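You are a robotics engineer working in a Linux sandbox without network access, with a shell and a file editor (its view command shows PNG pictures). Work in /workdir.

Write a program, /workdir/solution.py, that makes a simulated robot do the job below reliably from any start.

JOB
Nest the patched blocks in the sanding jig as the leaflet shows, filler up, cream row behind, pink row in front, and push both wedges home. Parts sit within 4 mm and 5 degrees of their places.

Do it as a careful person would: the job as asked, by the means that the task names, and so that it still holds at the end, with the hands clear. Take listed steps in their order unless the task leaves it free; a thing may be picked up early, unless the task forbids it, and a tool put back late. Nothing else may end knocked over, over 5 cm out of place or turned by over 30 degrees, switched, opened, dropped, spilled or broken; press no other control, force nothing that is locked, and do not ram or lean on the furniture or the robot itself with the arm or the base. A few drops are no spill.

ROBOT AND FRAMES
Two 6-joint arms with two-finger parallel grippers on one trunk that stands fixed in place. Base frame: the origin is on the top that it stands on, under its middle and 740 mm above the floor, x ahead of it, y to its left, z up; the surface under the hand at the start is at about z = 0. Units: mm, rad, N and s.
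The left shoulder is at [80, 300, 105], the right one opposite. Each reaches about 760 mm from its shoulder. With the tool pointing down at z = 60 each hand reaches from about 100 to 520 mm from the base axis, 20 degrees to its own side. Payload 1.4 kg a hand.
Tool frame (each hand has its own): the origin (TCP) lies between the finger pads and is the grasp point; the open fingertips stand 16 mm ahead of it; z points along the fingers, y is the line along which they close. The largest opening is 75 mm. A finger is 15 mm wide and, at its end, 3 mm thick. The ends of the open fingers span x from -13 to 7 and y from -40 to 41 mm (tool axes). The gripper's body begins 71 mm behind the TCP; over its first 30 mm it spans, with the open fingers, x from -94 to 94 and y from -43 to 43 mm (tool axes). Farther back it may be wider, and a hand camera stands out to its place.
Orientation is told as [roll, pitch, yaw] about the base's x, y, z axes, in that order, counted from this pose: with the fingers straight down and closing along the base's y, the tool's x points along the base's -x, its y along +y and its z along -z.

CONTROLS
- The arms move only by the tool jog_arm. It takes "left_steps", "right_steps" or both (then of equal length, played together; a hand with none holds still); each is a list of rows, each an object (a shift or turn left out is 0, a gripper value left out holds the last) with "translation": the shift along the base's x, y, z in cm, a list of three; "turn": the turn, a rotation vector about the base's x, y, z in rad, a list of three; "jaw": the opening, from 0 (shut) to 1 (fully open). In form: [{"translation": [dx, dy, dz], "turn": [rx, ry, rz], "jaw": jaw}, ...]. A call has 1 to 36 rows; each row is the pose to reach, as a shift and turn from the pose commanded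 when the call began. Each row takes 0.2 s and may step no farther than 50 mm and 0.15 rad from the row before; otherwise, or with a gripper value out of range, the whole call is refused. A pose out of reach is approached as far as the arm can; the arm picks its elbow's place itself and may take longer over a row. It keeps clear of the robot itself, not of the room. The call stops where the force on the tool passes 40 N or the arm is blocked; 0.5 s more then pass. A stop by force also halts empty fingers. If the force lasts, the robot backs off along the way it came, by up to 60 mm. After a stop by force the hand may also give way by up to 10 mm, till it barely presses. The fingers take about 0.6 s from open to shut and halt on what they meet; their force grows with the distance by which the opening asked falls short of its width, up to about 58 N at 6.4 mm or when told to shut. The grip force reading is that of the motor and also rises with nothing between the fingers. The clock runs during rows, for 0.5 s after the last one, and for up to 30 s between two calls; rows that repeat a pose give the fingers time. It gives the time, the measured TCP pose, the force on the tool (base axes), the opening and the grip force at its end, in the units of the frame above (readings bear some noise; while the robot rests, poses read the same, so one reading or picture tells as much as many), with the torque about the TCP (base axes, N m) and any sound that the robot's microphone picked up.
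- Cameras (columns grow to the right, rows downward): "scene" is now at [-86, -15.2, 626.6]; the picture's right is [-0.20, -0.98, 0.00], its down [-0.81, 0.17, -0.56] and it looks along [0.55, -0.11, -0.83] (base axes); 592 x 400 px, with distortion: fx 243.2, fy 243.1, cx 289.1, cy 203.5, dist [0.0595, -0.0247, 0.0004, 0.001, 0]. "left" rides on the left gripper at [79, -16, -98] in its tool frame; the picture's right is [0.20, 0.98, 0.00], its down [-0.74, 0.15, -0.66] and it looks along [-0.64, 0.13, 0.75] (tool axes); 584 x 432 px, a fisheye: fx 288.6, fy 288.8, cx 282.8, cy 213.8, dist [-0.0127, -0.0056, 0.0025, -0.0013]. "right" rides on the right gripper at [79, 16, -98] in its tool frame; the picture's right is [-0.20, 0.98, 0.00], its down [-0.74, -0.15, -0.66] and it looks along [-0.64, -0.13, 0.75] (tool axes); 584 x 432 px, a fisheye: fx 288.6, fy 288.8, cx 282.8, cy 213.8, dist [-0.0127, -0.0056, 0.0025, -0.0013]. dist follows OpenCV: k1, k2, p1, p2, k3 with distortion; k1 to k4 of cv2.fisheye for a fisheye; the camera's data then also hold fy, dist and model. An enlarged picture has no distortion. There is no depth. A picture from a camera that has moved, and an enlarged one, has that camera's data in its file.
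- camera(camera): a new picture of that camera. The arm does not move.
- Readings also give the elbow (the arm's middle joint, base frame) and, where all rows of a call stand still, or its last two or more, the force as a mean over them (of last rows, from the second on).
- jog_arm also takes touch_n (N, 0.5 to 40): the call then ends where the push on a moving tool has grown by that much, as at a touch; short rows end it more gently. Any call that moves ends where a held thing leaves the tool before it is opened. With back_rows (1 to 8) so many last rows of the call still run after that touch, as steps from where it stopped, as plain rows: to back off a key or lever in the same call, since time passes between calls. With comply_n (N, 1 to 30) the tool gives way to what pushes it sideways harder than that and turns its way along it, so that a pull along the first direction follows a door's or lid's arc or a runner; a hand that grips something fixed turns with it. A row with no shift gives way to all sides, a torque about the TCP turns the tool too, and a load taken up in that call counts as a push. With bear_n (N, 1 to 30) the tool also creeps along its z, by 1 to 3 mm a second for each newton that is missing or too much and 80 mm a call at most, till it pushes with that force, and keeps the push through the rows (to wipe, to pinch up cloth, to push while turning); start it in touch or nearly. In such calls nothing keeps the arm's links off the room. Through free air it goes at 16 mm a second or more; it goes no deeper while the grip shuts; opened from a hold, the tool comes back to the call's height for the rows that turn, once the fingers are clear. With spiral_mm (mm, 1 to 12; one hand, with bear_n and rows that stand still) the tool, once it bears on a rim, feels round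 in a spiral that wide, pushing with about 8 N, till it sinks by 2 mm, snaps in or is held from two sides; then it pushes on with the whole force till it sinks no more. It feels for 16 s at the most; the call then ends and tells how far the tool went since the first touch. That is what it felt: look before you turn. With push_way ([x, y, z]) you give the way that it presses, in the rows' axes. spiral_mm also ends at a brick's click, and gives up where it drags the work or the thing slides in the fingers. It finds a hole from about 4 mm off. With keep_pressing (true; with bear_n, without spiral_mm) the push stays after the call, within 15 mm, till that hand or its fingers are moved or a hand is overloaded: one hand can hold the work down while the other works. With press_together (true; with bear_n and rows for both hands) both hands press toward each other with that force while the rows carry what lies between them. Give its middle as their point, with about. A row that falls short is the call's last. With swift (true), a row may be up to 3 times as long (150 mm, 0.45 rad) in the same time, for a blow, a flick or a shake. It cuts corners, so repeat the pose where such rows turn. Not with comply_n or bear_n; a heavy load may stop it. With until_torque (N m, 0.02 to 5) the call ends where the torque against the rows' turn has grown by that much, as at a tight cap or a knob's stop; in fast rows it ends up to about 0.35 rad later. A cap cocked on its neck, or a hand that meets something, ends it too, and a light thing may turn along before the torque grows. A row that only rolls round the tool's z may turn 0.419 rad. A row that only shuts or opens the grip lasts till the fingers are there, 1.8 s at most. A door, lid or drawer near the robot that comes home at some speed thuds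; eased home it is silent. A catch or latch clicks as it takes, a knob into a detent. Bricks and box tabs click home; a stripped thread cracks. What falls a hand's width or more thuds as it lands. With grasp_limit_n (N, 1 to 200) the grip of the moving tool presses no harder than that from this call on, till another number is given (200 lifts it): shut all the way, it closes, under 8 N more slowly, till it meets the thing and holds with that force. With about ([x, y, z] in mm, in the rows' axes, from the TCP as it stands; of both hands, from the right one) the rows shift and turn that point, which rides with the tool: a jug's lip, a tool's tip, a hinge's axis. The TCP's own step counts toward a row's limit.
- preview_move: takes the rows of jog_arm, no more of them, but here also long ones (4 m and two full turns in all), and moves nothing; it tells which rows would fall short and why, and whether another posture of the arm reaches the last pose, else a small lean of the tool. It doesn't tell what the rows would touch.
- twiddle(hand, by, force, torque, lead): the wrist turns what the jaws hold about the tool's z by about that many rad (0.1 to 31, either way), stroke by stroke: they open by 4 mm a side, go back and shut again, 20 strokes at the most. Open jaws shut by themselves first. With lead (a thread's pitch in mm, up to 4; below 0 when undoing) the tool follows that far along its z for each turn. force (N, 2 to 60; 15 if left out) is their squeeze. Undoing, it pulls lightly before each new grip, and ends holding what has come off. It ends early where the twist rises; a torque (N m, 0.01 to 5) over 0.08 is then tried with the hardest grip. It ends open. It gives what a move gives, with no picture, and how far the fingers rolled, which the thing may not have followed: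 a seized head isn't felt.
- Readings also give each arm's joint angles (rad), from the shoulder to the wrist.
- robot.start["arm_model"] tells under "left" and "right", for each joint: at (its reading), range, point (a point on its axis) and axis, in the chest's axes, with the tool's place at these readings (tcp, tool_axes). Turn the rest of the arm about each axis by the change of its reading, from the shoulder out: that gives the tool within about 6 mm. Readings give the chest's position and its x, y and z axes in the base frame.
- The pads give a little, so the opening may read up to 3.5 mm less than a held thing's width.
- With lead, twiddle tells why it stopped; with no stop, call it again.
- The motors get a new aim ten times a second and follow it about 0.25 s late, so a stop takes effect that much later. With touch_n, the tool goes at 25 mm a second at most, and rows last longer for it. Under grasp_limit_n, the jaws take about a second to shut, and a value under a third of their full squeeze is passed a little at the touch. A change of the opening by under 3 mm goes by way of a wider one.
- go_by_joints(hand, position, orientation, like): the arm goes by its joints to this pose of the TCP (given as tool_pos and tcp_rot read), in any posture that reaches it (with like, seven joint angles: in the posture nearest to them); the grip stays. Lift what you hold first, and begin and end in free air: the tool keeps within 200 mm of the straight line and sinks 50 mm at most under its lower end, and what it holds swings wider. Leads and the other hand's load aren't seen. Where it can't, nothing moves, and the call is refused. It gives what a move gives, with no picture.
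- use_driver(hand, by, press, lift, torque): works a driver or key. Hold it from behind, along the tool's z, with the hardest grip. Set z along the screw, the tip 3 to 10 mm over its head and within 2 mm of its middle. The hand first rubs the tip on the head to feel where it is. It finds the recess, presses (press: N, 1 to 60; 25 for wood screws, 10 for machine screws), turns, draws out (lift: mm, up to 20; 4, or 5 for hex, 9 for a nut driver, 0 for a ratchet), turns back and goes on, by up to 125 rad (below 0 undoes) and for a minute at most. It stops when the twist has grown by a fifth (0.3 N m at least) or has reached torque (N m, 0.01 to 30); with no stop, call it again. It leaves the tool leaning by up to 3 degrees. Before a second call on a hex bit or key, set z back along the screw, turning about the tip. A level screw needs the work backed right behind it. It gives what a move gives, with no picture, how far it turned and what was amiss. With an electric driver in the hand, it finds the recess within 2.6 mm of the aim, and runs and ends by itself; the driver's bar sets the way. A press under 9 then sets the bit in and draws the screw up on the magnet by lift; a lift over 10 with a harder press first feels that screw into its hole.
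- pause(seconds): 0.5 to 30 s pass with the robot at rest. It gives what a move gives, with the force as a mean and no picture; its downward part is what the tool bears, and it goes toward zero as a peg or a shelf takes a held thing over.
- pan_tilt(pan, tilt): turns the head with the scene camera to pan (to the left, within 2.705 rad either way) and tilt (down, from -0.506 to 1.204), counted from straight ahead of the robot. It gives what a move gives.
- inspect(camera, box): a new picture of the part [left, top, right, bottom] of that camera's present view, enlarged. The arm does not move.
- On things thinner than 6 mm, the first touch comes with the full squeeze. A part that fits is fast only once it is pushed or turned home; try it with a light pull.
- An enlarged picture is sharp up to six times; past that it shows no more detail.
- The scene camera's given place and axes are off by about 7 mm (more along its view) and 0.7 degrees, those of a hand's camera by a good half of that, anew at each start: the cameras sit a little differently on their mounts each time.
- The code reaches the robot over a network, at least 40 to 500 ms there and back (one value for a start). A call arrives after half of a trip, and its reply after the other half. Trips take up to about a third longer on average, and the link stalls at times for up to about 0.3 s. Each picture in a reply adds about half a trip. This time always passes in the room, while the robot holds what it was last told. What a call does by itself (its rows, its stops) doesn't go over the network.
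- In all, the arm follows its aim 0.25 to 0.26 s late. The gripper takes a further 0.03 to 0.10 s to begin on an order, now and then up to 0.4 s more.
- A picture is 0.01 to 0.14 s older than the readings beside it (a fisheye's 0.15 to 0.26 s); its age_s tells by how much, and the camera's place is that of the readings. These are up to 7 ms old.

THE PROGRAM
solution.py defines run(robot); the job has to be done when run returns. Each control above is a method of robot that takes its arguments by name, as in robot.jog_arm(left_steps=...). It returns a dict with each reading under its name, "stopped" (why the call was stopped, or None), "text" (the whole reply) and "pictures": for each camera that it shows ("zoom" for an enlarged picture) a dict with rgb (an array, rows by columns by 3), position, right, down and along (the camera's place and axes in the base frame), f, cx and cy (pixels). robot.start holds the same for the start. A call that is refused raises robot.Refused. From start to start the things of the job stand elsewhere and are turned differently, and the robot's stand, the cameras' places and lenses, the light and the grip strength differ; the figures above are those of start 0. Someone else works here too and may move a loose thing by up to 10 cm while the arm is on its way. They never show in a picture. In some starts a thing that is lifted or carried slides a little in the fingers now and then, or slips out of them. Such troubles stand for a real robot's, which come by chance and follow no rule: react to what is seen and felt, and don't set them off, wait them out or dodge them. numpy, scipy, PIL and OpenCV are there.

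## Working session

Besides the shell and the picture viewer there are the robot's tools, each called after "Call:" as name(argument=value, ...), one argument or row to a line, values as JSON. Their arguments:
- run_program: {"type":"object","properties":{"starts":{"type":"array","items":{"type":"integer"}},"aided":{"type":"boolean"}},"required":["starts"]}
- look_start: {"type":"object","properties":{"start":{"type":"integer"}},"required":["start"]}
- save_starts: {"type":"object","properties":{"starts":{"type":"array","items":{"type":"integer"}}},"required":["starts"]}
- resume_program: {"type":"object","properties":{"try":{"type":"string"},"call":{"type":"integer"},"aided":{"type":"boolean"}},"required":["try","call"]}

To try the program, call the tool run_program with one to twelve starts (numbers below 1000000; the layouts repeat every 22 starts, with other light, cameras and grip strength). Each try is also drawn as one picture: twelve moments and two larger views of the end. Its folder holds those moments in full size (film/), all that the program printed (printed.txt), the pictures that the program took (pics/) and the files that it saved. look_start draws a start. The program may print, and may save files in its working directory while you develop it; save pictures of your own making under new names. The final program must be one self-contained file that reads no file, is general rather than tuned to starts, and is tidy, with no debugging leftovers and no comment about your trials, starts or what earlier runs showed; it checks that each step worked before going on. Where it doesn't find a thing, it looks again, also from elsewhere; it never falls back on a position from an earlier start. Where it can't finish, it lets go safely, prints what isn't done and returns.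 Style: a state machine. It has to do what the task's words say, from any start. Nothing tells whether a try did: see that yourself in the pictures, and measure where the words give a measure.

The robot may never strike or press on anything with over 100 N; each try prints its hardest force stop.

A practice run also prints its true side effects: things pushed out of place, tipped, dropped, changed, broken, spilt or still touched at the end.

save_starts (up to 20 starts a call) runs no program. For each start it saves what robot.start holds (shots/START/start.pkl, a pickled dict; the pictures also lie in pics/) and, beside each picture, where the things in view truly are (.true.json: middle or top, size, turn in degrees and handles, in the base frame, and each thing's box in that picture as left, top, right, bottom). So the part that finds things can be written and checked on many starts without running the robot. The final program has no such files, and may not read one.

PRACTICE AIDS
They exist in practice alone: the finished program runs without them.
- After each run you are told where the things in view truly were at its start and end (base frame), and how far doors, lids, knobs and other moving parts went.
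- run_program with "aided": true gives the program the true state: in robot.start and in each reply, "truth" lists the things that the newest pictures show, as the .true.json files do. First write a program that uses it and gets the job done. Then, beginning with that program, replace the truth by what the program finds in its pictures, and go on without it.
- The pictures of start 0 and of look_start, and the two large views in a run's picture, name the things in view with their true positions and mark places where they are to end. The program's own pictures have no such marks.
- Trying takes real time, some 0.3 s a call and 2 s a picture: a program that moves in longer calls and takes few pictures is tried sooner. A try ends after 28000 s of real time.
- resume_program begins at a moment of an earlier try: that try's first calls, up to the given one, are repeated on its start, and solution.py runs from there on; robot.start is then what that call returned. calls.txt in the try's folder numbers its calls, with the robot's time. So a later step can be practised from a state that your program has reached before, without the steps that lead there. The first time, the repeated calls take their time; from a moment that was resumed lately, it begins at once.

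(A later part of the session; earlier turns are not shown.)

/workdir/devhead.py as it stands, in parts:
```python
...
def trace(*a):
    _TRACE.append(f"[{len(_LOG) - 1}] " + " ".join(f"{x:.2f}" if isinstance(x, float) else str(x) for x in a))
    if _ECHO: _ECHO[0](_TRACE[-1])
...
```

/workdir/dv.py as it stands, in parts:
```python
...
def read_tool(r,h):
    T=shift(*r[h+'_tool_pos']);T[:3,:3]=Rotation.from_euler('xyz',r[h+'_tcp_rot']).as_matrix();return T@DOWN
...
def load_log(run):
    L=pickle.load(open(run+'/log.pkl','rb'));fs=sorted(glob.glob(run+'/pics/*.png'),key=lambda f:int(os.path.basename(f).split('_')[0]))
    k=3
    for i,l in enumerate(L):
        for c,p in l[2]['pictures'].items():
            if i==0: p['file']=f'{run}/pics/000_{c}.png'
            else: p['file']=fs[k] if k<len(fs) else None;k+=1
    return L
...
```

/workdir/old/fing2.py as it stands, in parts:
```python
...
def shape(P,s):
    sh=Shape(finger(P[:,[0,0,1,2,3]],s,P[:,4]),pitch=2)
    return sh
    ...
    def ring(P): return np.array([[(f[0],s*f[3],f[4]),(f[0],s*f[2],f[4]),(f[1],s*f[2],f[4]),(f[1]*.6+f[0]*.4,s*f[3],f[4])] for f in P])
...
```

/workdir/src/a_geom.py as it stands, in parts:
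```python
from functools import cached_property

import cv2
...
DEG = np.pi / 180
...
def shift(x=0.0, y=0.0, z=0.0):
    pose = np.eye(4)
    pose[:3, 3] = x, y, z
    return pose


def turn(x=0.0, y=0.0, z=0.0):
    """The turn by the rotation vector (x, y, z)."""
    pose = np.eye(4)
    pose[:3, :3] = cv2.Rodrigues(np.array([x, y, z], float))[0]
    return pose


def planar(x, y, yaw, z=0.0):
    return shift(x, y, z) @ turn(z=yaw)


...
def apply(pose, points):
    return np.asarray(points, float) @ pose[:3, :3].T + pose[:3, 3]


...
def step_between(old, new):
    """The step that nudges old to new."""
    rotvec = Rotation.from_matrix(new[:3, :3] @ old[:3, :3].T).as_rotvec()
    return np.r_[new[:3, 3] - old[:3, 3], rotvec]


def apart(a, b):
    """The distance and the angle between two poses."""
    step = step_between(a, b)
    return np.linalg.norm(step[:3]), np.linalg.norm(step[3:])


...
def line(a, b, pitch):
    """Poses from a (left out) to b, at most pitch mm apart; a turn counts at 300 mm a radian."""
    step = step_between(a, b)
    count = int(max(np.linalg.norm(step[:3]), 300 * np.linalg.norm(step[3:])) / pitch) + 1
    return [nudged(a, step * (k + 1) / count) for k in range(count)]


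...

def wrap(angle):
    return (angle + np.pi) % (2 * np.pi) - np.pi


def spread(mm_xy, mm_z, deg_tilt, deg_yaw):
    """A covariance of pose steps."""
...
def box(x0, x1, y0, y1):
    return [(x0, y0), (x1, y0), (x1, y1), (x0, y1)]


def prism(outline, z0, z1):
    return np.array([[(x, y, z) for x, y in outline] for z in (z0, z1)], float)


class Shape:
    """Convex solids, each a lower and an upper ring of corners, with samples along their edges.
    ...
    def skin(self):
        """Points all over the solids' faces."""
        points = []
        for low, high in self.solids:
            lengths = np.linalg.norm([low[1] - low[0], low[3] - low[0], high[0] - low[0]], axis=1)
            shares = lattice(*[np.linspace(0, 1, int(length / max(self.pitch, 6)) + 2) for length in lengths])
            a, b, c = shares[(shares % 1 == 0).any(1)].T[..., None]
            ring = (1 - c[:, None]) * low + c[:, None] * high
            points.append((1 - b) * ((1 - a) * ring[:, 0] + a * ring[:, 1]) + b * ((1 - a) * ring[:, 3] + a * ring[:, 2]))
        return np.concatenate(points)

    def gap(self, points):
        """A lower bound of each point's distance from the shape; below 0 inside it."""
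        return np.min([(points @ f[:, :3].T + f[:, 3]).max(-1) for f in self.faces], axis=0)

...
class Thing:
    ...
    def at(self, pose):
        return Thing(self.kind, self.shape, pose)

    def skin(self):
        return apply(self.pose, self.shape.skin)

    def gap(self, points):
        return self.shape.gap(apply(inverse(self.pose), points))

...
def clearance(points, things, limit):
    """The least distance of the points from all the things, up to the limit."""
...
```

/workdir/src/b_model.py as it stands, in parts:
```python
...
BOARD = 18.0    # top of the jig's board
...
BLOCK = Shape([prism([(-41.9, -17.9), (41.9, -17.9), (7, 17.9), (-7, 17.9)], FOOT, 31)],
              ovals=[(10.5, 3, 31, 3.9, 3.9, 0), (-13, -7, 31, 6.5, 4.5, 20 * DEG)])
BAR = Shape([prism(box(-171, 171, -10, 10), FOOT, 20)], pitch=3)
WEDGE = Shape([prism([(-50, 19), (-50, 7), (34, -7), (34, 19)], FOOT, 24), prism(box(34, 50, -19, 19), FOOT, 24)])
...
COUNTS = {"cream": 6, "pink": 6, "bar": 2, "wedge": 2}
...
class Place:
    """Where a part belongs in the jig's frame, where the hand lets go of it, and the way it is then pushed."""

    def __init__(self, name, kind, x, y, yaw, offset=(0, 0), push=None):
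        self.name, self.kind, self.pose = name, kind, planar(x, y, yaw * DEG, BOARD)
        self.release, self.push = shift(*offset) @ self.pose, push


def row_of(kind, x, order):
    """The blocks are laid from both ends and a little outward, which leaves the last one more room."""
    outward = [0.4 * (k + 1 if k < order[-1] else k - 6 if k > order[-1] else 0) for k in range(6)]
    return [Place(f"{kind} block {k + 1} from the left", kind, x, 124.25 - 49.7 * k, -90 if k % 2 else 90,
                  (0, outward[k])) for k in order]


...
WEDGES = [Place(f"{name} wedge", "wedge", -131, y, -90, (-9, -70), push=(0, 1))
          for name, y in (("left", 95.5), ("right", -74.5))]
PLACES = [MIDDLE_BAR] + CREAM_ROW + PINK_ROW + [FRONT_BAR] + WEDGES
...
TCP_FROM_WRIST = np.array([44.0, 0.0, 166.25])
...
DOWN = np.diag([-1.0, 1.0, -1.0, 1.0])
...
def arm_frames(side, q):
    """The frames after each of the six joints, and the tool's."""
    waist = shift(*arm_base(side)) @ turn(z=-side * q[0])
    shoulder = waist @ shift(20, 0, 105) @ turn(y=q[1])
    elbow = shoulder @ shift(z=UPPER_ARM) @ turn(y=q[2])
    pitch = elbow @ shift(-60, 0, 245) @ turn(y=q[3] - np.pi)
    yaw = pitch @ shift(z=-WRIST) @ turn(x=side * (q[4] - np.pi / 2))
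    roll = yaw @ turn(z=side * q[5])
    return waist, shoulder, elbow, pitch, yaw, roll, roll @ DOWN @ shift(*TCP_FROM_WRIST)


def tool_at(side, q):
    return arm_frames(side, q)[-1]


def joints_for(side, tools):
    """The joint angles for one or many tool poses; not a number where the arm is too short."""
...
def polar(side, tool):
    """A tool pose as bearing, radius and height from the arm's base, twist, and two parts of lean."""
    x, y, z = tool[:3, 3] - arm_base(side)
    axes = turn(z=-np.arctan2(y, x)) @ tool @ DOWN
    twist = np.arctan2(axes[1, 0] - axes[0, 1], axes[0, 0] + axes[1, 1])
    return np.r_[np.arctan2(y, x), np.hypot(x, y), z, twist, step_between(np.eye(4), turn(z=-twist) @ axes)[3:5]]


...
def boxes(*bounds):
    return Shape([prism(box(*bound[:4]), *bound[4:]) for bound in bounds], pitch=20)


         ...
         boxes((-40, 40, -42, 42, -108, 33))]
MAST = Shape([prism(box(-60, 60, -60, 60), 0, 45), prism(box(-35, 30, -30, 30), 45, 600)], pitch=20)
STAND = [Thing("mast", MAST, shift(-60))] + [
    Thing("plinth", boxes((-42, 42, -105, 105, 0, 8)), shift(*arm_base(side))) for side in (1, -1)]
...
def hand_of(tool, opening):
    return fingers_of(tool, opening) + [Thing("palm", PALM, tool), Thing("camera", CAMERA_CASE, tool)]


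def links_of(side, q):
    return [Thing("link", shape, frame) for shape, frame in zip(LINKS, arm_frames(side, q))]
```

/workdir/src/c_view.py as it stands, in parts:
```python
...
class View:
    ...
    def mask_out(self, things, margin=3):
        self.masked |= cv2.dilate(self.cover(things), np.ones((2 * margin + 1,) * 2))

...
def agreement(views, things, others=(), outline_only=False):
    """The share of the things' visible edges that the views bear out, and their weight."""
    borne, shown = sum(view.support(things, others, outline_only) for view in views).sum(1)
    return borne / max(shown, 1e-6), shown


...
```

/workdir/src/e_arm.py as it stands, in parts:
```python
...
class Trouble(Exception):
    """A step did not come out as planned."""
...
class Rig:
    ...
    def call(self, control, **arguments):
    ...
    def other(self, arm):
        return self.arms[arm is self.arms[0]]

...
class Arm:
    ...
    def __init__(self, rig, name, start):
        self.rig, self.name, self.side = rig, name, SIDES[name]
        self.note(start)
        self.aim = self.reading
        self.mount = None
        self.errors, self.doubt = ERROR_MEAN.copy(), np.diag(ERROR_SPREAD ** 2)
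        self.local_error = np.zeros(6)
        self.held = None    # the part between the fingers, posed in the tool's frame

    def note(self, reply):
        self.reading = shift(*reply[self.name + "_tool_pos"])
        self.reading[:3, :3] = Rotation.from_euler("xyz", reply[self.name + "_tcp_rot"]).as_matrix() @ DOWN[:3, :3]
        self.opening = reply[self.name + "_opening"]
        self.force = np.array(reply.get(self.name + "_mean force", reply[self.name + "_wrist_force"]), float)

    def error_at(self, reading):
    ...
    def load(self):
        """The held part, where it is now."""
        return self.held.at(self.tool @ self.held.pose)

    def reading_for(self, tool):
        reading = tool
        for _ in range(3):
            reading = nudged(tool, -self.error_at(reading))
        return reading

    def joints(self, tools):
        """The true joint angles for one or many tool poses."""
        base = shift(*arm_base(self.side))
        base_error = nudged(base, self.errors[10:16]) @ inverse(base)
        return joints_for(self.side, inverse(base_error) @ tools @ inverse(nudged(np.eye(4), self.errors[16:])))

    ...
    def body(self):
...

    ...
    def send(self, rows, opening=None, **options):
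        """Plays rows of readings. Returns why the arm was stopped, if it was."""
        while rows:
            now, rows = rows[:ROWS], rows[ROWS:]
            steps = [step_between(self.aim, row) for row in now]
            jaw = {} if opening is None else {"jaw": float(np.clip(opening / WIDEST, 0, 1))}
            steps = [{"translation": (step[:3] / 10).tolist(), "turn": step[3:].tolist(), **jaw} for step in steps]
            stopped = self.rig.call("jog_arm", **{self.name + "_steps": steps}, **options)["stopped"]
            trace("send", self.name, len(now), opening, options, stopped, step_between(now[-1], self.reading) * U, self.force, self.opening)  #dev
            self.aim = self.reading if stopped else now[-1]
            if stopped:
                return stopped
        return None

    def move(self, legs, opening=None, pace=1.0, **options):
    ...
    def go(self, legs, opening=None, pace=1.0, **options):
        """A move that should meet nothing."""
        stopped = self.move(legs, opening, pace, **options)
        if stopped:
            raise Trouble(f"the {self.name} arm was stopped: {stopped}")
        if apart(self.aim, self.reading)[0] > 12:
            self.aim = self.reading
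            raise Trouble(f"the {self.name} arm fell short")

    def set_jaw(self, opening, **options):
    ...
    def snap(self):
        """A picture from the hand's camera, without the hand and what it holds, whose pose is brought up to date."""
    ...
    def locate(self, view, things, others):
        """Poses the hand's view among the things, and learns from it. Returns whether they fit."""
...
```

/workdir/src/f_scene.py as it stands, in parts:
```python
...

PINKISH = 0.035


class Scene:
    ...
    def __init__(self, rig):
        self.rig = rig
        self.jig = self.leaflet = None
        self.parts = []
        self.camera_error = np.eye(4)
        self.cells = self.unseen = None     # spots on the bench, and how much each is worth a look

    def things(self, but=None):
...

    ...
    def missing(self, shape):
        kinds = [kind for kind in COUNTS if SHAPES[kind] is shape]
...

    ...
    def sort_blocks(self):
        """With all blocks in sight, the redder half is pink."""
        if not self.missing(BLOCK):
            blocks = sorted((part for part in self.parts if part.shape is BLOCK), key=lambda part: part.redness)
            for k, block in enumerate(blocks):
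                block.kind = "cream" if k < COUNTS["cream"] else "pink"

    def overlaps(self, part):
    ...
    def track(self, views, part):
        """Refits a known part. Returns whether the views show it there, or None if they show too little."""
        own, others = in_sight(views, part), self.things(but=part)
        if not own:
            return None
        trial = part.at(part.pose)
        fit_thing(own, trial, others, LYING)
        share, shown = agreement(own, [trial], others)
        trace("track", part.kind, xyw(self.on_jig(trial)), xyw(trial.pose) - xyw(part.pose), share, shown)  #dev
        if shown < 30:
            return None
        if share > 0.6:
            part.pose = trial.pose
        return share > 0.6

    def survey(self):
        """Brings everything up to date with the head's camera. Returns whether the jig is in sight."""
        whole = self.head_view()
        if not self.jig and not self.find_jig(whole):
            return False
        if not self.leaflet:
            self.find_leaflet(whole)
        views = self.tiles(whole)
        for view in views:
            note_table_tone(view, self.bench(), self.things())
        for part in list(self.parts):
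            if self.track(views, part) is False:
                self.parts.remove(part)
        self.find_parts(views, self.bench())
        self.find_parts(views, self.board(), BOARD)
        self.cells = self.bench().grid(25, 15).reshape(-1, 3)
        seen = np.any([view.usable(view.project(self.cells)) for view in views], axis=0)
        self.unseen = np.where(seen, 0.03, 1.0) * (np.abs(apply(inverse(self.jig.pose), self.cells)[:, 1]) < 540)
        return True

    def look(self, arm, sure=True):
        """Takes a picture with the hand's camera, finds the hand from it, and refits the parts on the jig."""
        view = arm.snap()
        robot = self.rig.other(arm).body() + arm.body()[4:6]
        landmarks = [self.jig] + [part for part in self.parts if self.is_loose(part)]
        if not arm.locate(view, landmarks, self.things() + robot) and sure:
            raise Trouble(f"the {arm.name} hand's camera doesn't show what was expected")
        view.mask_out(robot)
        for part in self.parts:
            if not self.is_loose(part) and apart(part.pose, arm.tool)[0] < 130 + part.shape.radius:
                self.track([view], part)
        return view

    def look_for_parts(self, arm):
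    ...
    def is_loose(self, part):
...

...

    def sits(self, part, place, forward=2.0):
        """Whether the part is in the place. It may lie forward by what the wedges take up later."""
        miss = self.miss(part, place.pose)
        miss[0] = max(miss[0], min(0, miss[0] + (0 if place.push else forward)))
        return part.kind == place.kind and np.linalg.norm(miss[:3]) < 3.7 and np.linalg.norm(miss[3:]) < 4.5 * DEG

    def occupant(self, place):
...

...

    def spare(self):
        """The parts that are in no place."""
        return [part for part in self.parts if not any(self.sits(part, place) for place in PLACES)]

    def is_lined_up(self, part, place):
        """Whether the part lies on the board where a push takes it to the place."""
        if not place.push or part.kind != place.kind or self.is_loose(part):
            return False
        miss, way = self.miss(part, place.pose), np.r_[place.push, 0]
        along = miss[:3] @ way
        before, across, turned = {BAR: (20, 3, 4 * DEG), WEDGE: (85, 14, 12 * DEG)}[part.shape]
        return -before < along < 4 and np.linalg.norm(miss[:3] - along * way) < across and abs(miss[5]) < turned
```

```bash
cd /workdir && cat > t_probe.py <<'E'
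from dv import *
import re,collections
O=pickle.load(open('runs/014_start15/probe.pkl','rb'))
print(collections.Counter(re.sub(r'[-\d.]+','#',x)[:200] for _,x in O).most_common(8))
def pts(t): return np.vstack([h.skin() for h in hand_of(t,50)])
for name,S in(('mast',O[:450]),('near',O[450:])):
    bad=np.array(['every row' not in x for _,x in S]);print(name,bad.sum())
    if name=='mast':
        F={'model':[clearance(pts(t),STAND[:1],200) for t,_ in S],
           'axis-60':[np.hypot(pts(t)[:,0]+60,pts(t)[:,1]).min() for t,_ in S],
           'axis0':[np.hypot(pts(t)[:,0],pts(t)[:,1]).min() for t,_ in S],
           'roll':[np.hypot(*(apply(t,[[-44,0,z] for z in(-160,-120,-80,-40,0)])[:,:2]+[60,0]).T).min() for t,_ in S],
           'tcp':[np.hypot(t[0,3]+60,t[1,3]) for t,_ in S]}
    else:
        F={'self':[clearance(pts(t),links_of(1,joints_for(1,t))[:2],100) for t,_ in S],'r':[polar(1,t)[1] for t,_ in S],'axis':[np.hypot(*(pts(t)[:,:2]-[60,300]).T).min() for t,_ in S]}
    for k,f in F.items():
        f=np.array(f);print(' ',k,'bad',np.percentile(f[bad],[0,50,90,97,100]) if bad.any() else '','ok',np.percentile(f[~bad],[0,3,10,50]))
E
python3 t_probe.py
```

```text
[('every row is in reach', 515), ("left hand would fall short: row # (row #: the arm would meet the robot's body; short by # mm and # rad; no clear posture reaches the last pose from here; it does with the tool turned by [#, #, #] rad ", 110), ("left hand would fall short: row # (row #: the arm would meet the robot's body; short by # mm and # rad; no clear posture reaches the last pose from here)", 48), ("left hand would fall short: row # (row #: the arm would meet the robot's body; short by # mm and # rad; another posture of the arm reaches the last pose)", 14), ('left hand would fall short: row # (row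 #: joint # at its end (# is at the shoulder); short by # mm and # rad; another posture of the arm reaches the last pose)', 10), ('left hand would fall short: row # (row #: joint # at its end (# is at the shoulder); short by # mm and # rad; no clear posture reaches the last pose from here)', 2), ('left hand would fall short: row # (row #: joint # at its end (# is at the shoulder); short by # mm and # rad; no clear posture reaches the last pose from here; it does with the tool turned by [#, #, #', 1)]
mast 81
  model bad [ 0.22 14.67 50.5  71.35 98.4 ] ok [ 0.68 10.44 22.56 60.86]
  axis-60 bad [ 32.88  58.64 122.6  156.66 223.47] ok [ 32.27  50.81  66.18 119.2 ]
  axis0 bad [  1.43  23.79  92.41 112.33 182.1 ] ok [ 2.7   7.62 21.84 73.81]
  roll bad [ 61.14 121.3  190.61 214.2  279.21] ok [ 79.71 112.46 135.15 205.93]
  tcp bad [ 77.69 153.58 206.16 231.2  275.15] ok [ 94.84 127.55 153.26 216.75]
near 104
  self bad [-37.83 -24.01  -5.13  -1.    35.65] ok [-27.32 -22.92 -10.09  13.95]
  r bad [ 70.2   99.3  131.6  154.31 168.48] ok [ 87.27 104.09 111.39 147.65]
  axis bad [  1.14  17.92  47.16  57.32 104.72] ok [14.83 19.66 36.14 76.1 ]
```

```bash
cd /workdir && cat > t_probe2.py <<'E'
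from dv import *
O=pickle.load(open('runs/014_start15/probe.pkl','rb'))
def pts(t): return np.vstack([h.skin() for h in hand_of(t,50)])
S=[(t,x) for t,x in O[:450] if 'every row' in x or 'no clear' in x and 'body' in x]
bad=np.array(['every row' not in x for _,x in S])
for (t,x),b in zip(S,bad):
    H=hand_of(t,50);q=joints_for(1,t);Ls=links_of(1,q)
    c=[clearance(h.skin(),STAND[:1],200) for h in H+Ls[2:]]
    s=clearance(pts(t),Ls[:2],100)
    if b and min(c)>18: print(polar(1,t),np.round(c),round(s),x[70:110])
L=load_log('runs/013_start15');t=read_tool(L[82][2],'left');print([round(clearance(h.skin(),STAND[:1],200)) for h in hand_of(t,52)+links_of(1,joints_for(1,t))[2:]],clearance(pts(t),links_of(1,joints_for(1,t))[:2],100),t)
E
python3 t_probe2.py
```

```text
[ -1.74 146.69  17.21   1.95  -0.03  -0.22] [118.  42.  43.  32.  85.  87.] 11 's body; short by 80.0 mm and 0.14 rad; 
[ -1.4  150.53  21.27   0.1    0.33  -0.36] [ 90.  35.  37. 105.  86.  74.] -33 's body; short by 122.0 mm and 0.489 rad
[ -1.15 176.89  50.9   -0.29   0.1   -0.2 ] [150.  75.  77.  95. 104. 101.] 0 's body; short by 11.0 mm and 0.052 rad;
[ -1.47 145.52  39.56  -0.49   0.03  -0.03] [ 76.  56.  50. 100.  53.  52.] -19 's body; short by 58.0 mm and 0.332 rad;
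[ -1.56 140.03  33.39  -0.88   0.06   0.06] [38. 85. 37. 87. 55. 57.] 3 's body; short by 49.0 mm and 0.349 rad;
[ -1.3  151.8   15.77  -0.37  -0.15  -0.1 ] [123.  51.  53. 111. 107. 104.] -12 's body; short by 37.0 mm and 0.192 rad;
[ -1.39 335.87  53.32  -1.42  -0.16   0.21] [ 67.  45.  19. 103.  41.  41.] 100 's body; short by 13.0 mm and 0.087 rad;
[ -1.22 194.9   24.84  -0.69   0.14   0.42] [121.  48.  31.  67.  56.  59.] 47 's body; short by 5.0 mm and 0.035 rad; 
[ -1.83 171.65  38.87   0.1   -0.11  -0.48] [ 43.  51.  48. 106. 127.  87.] -29 's body; short by 159.0 mm and 0.681 rad
[ -1.4  266.75  48.75  -1.12  -0.08   0.15] [73. 37. 20. 84. 49. 48.] 100 's body; short by 25.0 mm and 0.175 rad;
[ -1.35 261.4   12.57  -1.08  -0.12   0.13] [92. 40. 21. 95. 60. 66.] 100 's body; short by 20.0 mm and 0.14 rad; 
[ -1.41 188.81  37.79   0.12  -0.23  -0.31] [110.  50.  61.  78. 111. 109.] 4 's body; short by 52.0 mm and 0.192 rad;
[ -1.75 141.39  31.82  -0.3   -0.02  -0.34] [ 49.  78.  62. 110. 118.  92.] -33 's body; short by 126.0 mm and 0.681 rad
[ -1.57 279.95  29.21  -0.08  -0.11   0.13] [82. 19. 35. 54. 53. 58.] 95 's body; short by 32.0 mm and 0.122 rad;
[ -1.62 301.69 111.4    0.39  -0.32   0.26] [ 60.  42.  51.  36.  78. 102.] 77 's body; short by 7.0 mm and 0.017 rad; 
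[ -1.37 304.65  46.69   1.26   0.02  -0.2 ] [103.  95.  87.  24.  88. 108.] 100 's body; short by 11.0 mm and 0.017 rad;
[ -1.07 176.45  40.28  -0.19   0.17  -0.23] [152.  81.  81.  92. 105. 103.] -1 's body; short by 35.0 mm and 0.157 rad;
[ -1.43 143.77  15.61   0.15   0.05  -0.39] [102.  46.  51. 118. 128.  95.] -36 's body; short by 125.0 mm and 0.454 rad
[ -0.94 146.14  27.56   0.17  -0.03  -0.36] [154.  98. 101. 117. 141. 119.] -32 's body; short by 67.0 mm and 0.192 rad;
[ -1.4  331.52  25.17  -1.35   0.02  -0.19] [ 83.  53.  52. 121.  72.  86.] 100 's body; short by 5.0 mm and 0.035 rad; 
[ -1.69 149.48  24.15  -1.57   0.    -0.09] [ 40. 116.  42.  53.  73.  74.] 23 's body; short by 61.0 mm and 0.559 rad;
[ -1.58 274.04  41.86  -0.32  -0.09   0.04] [68. 20. 21. 56. 44. 44.] 88 's body; short by 32.0 mm and 0.157 rad;
[92, 47, 33, 83, 60, 58] 63.50696862730851 [[ 0.51  0.86  0.03 98.9 ]
 [ 0.86 -0.51  0.03 81.3 ]
 [ 0.04  0.01 -1.   57.4 ]
 [ 0.    0.    0.    1.  ]]
```

```bash
cd /workdir && python3 - <<'E'
import re
def sub(f,a,b,n=1):
    t=open(f).read();assert t.count(a)>=1,(f,a);assert n!=1 or t.count(a)==1,(f,a,t.count(a));open(f,'w').write(t.replace(a,b))
f='src/a_geom.py'
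sub(f,"from functools import cached_property\n","from functools import cache, cached_property\n")
sub(f,'''            points.append((1 - b) * ((1 - a) * ring[:, 0] + a * ring[:, 1]) + b * ((1 - a) * ring[:, 3] + a * ring[:, 2]))
''','''            near, far = (1 - a) * ring[:, 0] + a * ring[:, 1], (1 - a) * ring[:, 3] + a * ring[:, 2]
            points.append((1 - b) * near + b * far)
''')
sub(f,'''def wrap(angle):
    return (angle + np.pi) % (2 * np.pi) - np.pi


''','''def at_most(vector, length):
    return vector * min(1.0, length / max(np.linalg.norm(vector), 1e-9))


''')
f='src/b_model.py'
sub(f,'''    """Where a part belongs in the jig's frame, where the hand lets go of it, and the way it is then pushed."""

    def __init__(self, name, kind, x, y, yaw, offset=(0, 0), push=None):
        self.name, self.kind, self.pose = name, kind, planar(x, y, yaw * DEG, BOARD)
        self.release, self.push = shift(*offset) @ self.pose, push
''','''    """Where a part belongs in the jig's frame, where the hand lets go of it, and the way it is then pushed.

    The fingers hold the part aside of its middle, toward the jig's left, to stay off its neighbour.
    """

    def __init__(self, name, kind, x, y, yaw, offset=(0, 0), push=None, aside=0.0):
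        self.name, self.kind, self.pose = name, kind, planar(x, y, yaw * DEG, BOARD)
        self.release, self.push, self.aside = shift(*offset) @ self.pose, push, aside * np.sign(yaw)
''')
sub(f,'''    outward = [0.4 * (k + 1 if k < order[-1] else k - 6 if k > order[-1] else 0) for k in range(6)]
    return [Place(f"{kind} block {k + 1} from the left", kind, x, 124.25 - 49.7 * k, -90 if k % 2 else 90,
                  (0, outward[k])) for k in order]
''','''    joints = [k + 1 if k < order[-1] else k - 6 if k > order[-1] else 0 for k in range(6)]
    return [Place(f"{kind} block {k + 1} from the left", kind, x, 124.25 - 49.7 * k, -90 if k % 2 else 90,
                  (0, 0.4 * joints[k]), aside=-3.5 * np.sign(joints[k]) * (abs(joints[k]) > 1)) for k in order]
''')
sub(f,'(("left", 95.5), ("right", -74.5))','(("left", 95), ("right", -75))')
sub(f,"MAST = Shape([prism(box(-60, 60, -60, 60), 0, 45), prism(box(-35, 30, -30, 30), 45, 600)], pitch=20)",
      "MAST = boxes((-66, 66, -66, 66, 0, 55), (-55, 62, -58, 58, 55, 600))     # with the room that the arms leave it")
sub(f,'''def tool_at(side, q):
    return arm_frames(side, q)[-1]


''','')
sub(f,'''    """The frames after each of the six joints, and the tool's."""''','''    """The frames after each of the six joints."""''')
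sub(f,'''    roll = yaw @ turn(z=side * q[5])
    return waist, shoulder, elbow, pitch, yaw, roll, roll @ DOWN @ shift(*TCP_FROM_WRIST)''','''    return waist, shoulder, elbow, pitch, yaw, yaw @ turn(z=side * q[5])''')

f='src/e_arm.py'
sub(f,'''        self.held = None    # the part between the fingers, posed in the tool's frame
''','''        self.held = None    # the part between the fingers, posed in the tool's frame
        self.barred = []    # tool poses at which the robot would not go on
''')
sub(f,'''    def reading_for(self, tool):''','''    def lead(self, most):
        """How far the command is ahead of the soft arm, cut to so many mm."""
        return at_most(self.aim[:3, 3] - self.reading[:3, 3], most)

    def reading_for(self, tool):''')
sub(f,'''            stopped = self.rig.call("jog_arm", **{self.name + "_steps": steps}, **options)["stopped"]
            trace("send", self.name, len(now), opening, options, stopped, step_between(now[-1], self.reading) * U, self.force, self.opening)  #dev
            self.aim = self.reading if stopped else now[-1]
            if stopped:
                return stopped
        return None
''','''            reply = self.rig.call("jog_arm", **{self.name + "_steps": steps}, **options)
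            trace("send", self.name, len(now), opening, options, reply["stopped"] and reply["stopped"][:60], step_between(now[-1], self.reading) * U, reply[self.name + "_wrist_force"], self.opening)  #dev
            if "out of reach" in reply["text"]:
                self.aim = self.reading
                self.barred.append(self.tool)
                raise Trouble(f"the {self.name} arm doesn't reach")
            if reply["stopped"]:
                way = [pose for a, b in zip([self.aim] + now, now) for pose in line(a, b, 1)]
                self.aim = min(way, key=lambda pose: np.dot(apart(pose, self.reading), [1, 100]))
                return reply["stopped"]
            self.aim = now[-1]
        return None
''')
sub(f,'''        if apart(self.aim, self.reading)[0] > 12:
            self.aim = self.reading
            raise Trouble(f"the {self.name} arm fell short")
''','''        if apart(self.aim, self.reading)[0] > 14:
            raise Trouble(f"the {self.name} arm is held back")
''')
sub(f,'''        self.force = np.array(reply.get(self.name + "_mean force", reply[self.name + "_wrist_force"]), float)
''','')

f='src/f_scene.py'
sub(f,'''        self.parts = []
''','''        self.parts, self.misfits = [], []   # misfits lie near their places, but not near enough
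        self.changed = False                # whether a part has gone from where it lay since the last survey
''')
sub(f,'''        """With all blocks in sight, the redder half is pink."""
        if not self.missing(BLOCK):
            blocks = sorted((part for part in self.parts if part.shape is BLOCK), key=lambda part: part.redness)
            for k, block in enumerate(blocks):
                block.kind = "cream" if k < COUNTS["cream"] else "pink"
''','''        """With all blocks in sight and falling into two halves by tone, the redder half is pink."""
        blocks = sorted((part for part in self.parts if part.shape is BLOCK), key=lambda part: part.redness)
        if not self.missing(BLOCK) and np.diff([block.redness for block in blocks]).argmax() == COUNTS["cream"] - 1:
            for k, block in enumerate(blocks):
                block.kind = "cream" if k < COUNTS["cream"] else "pink"
            trace("redness", np.array([block.redness for block in blocks]))  #dev
''')
sub(f,'''        if shown < 30:
            return None
        if share > 0.6:
            part.pose = trial.pose
        return share > 0.6
''','''        if shown < 30:
            return None
        found = bool(share > 0.6 and self.jig.gap(apply(trial.pose, trial.shape.rim) + [0, 0, 2]).min() > -1.8)
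        if found:
            part.pose = trial.pose
        return found

    def confirm(self, views, part):
        """Refits a part, afresh from its place if it has one, and forgets it if the views deny it."""
        found = self.track(views, part)
        for place in PLACES:
            if found is False and self.sits(part, place):
                twin = part.at(self.jig.pose @ place.pose)
                self.parts.remove(part)
                found = self.track(views, twin)
                self.parts.append(part)
                part.pose = twin.pose
        if found is False:
            self.forget(part)

    def forget(self, part):
        self.parts.remove(part)
        self.changed = True
''')
sub(f,'''            if self.track(views, part) is False:
                self.parts.remove(part)
''','''            self.confirm(views, part)
        self.changed = False
''')
sub(f,'''        """Takes a picture with the hand's camera, finds the hand from it, and refits the parts on the jig."""
        view = arm.snap()
        robot = self.rig.other(arm).body() + arm.body()[4:6]
        landmarks = [self.jig] + [part for part in self.parts if self.is_loose(part)]
        if not arm.locate(view, landmarks, self.things() + robot) and sure:
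            raise Trouble(f"the {arm.name} hand's camera doesn't show what was expected")
        view.mask_out(robot)
        for part in self.parts:
            if not self.is_loose(part) and apart(part.pose, arm.tool)[0] < 130 + part.shape.radius:
                self.track([view], part)
        return view
''','''        """Takes a picture with the hand's camera, finds the hand from it, and checks the parts near by."""
        view = arm.snap()
        robot = self.rig.other(arm).body() + arm.body()[4:6]
        located = arm.locate(view, [self.jig] + [part for part in self.parts if part is not moved], self.things() + robot)
        if sure and not located:
            raise Trouble(f"the {arm.name} hand's camera doesn't show what was expected")
        view.mask_out(robot)
        for part in [part for part in self.parts if located and part is not moved]:
            if apart(part.pose, arm.tool)[0] < 90 + part.shape.radius:
                if not self.is_loose(part):
                    self.track([view], part)
                else:
                    share, shown = agreement([view], [part], self.things())
                    self.changed |= bool(share < 0.4 and shown > 50)
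        return view
''')
sub(f,"def look(self, arm, sure=True):","def look(self, arm, sure=True, moved=None):")
sub(f,'''    def sits(self, part, place, forward=2.0):
        """Whether the part is in the place. It may lie forward by what the wedges take up later."""
        miss = self.miss(part, place.pose)
        miss[0] = max(miss[0], min(0, miss[0] + (0 if place.push else forward)))
        return part.kind == place.kind and np.linalg.norm(miss[:3]) < 3.7 and np.linalg.norm(miss[3:]) < 4.5 * DEG
''','''    def sits(self, part, place, within=ROUGHLY):
        if part.kind != place.kind or part in self.misfits:
            return False
        miss = self.miss(part, place.pose)
        return np.linalg.norm(miss[:3]) < within[0] and np.linalg.norm(miss[3:]) < within[1]
''')
sub(f,'''PINKISH = 0.035
''','''PINKISH = 0.035
ROUGHLY, CLOSELY = (6.5, 8 * DEG), (3.8, 4.5 * DEG)     # how a part sits in its place before and after clamping
''')
sub(f,'''    def spare(self):''','''    def note_misfits(self):
        self.misfits = []
        self.misfits = [part for place in PLACES
                        if not place.push and (part := self.occupant(place)) and not self.sits(part, place, CLOSELY)]

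    def spare(self):''')
sub(f,'''{BAR: (20, 3, 4 * DEG), WEDGE: (85, 14, 12 * DEG)}[part.shape]
        return -before < along < 4 and''','''{BAR: (20, 3, 4 * DEG), WEDGE: (85, 14, 12 * DEG)}[part.shape]
        return -before < along < 6 and''')
E
grep -n "tilt_of\|levelled\|wrap(\|tool_at\|\.force" src/*.py dv.py | cut -c1-120
```

```text
src/a_geom.py:89:def tilt_of(pose):
src/a_geom.py:93:def levelled(pose, z):
src/h_job.py:227:        move.part.pose = levelled(arm.load.pose, self.scene.floor_at(arm.load.pose))
src/h_job.py:254:        trace("PUSHED", (arm.tool[:3, 3] - end[:3, 3]) @ way, arm.force)  #dev
src/z_collect.py:7:        arm.go([tool_at(arm.side,q0+(PARKED-q0)*k/10) for k in range(1,11)])
```

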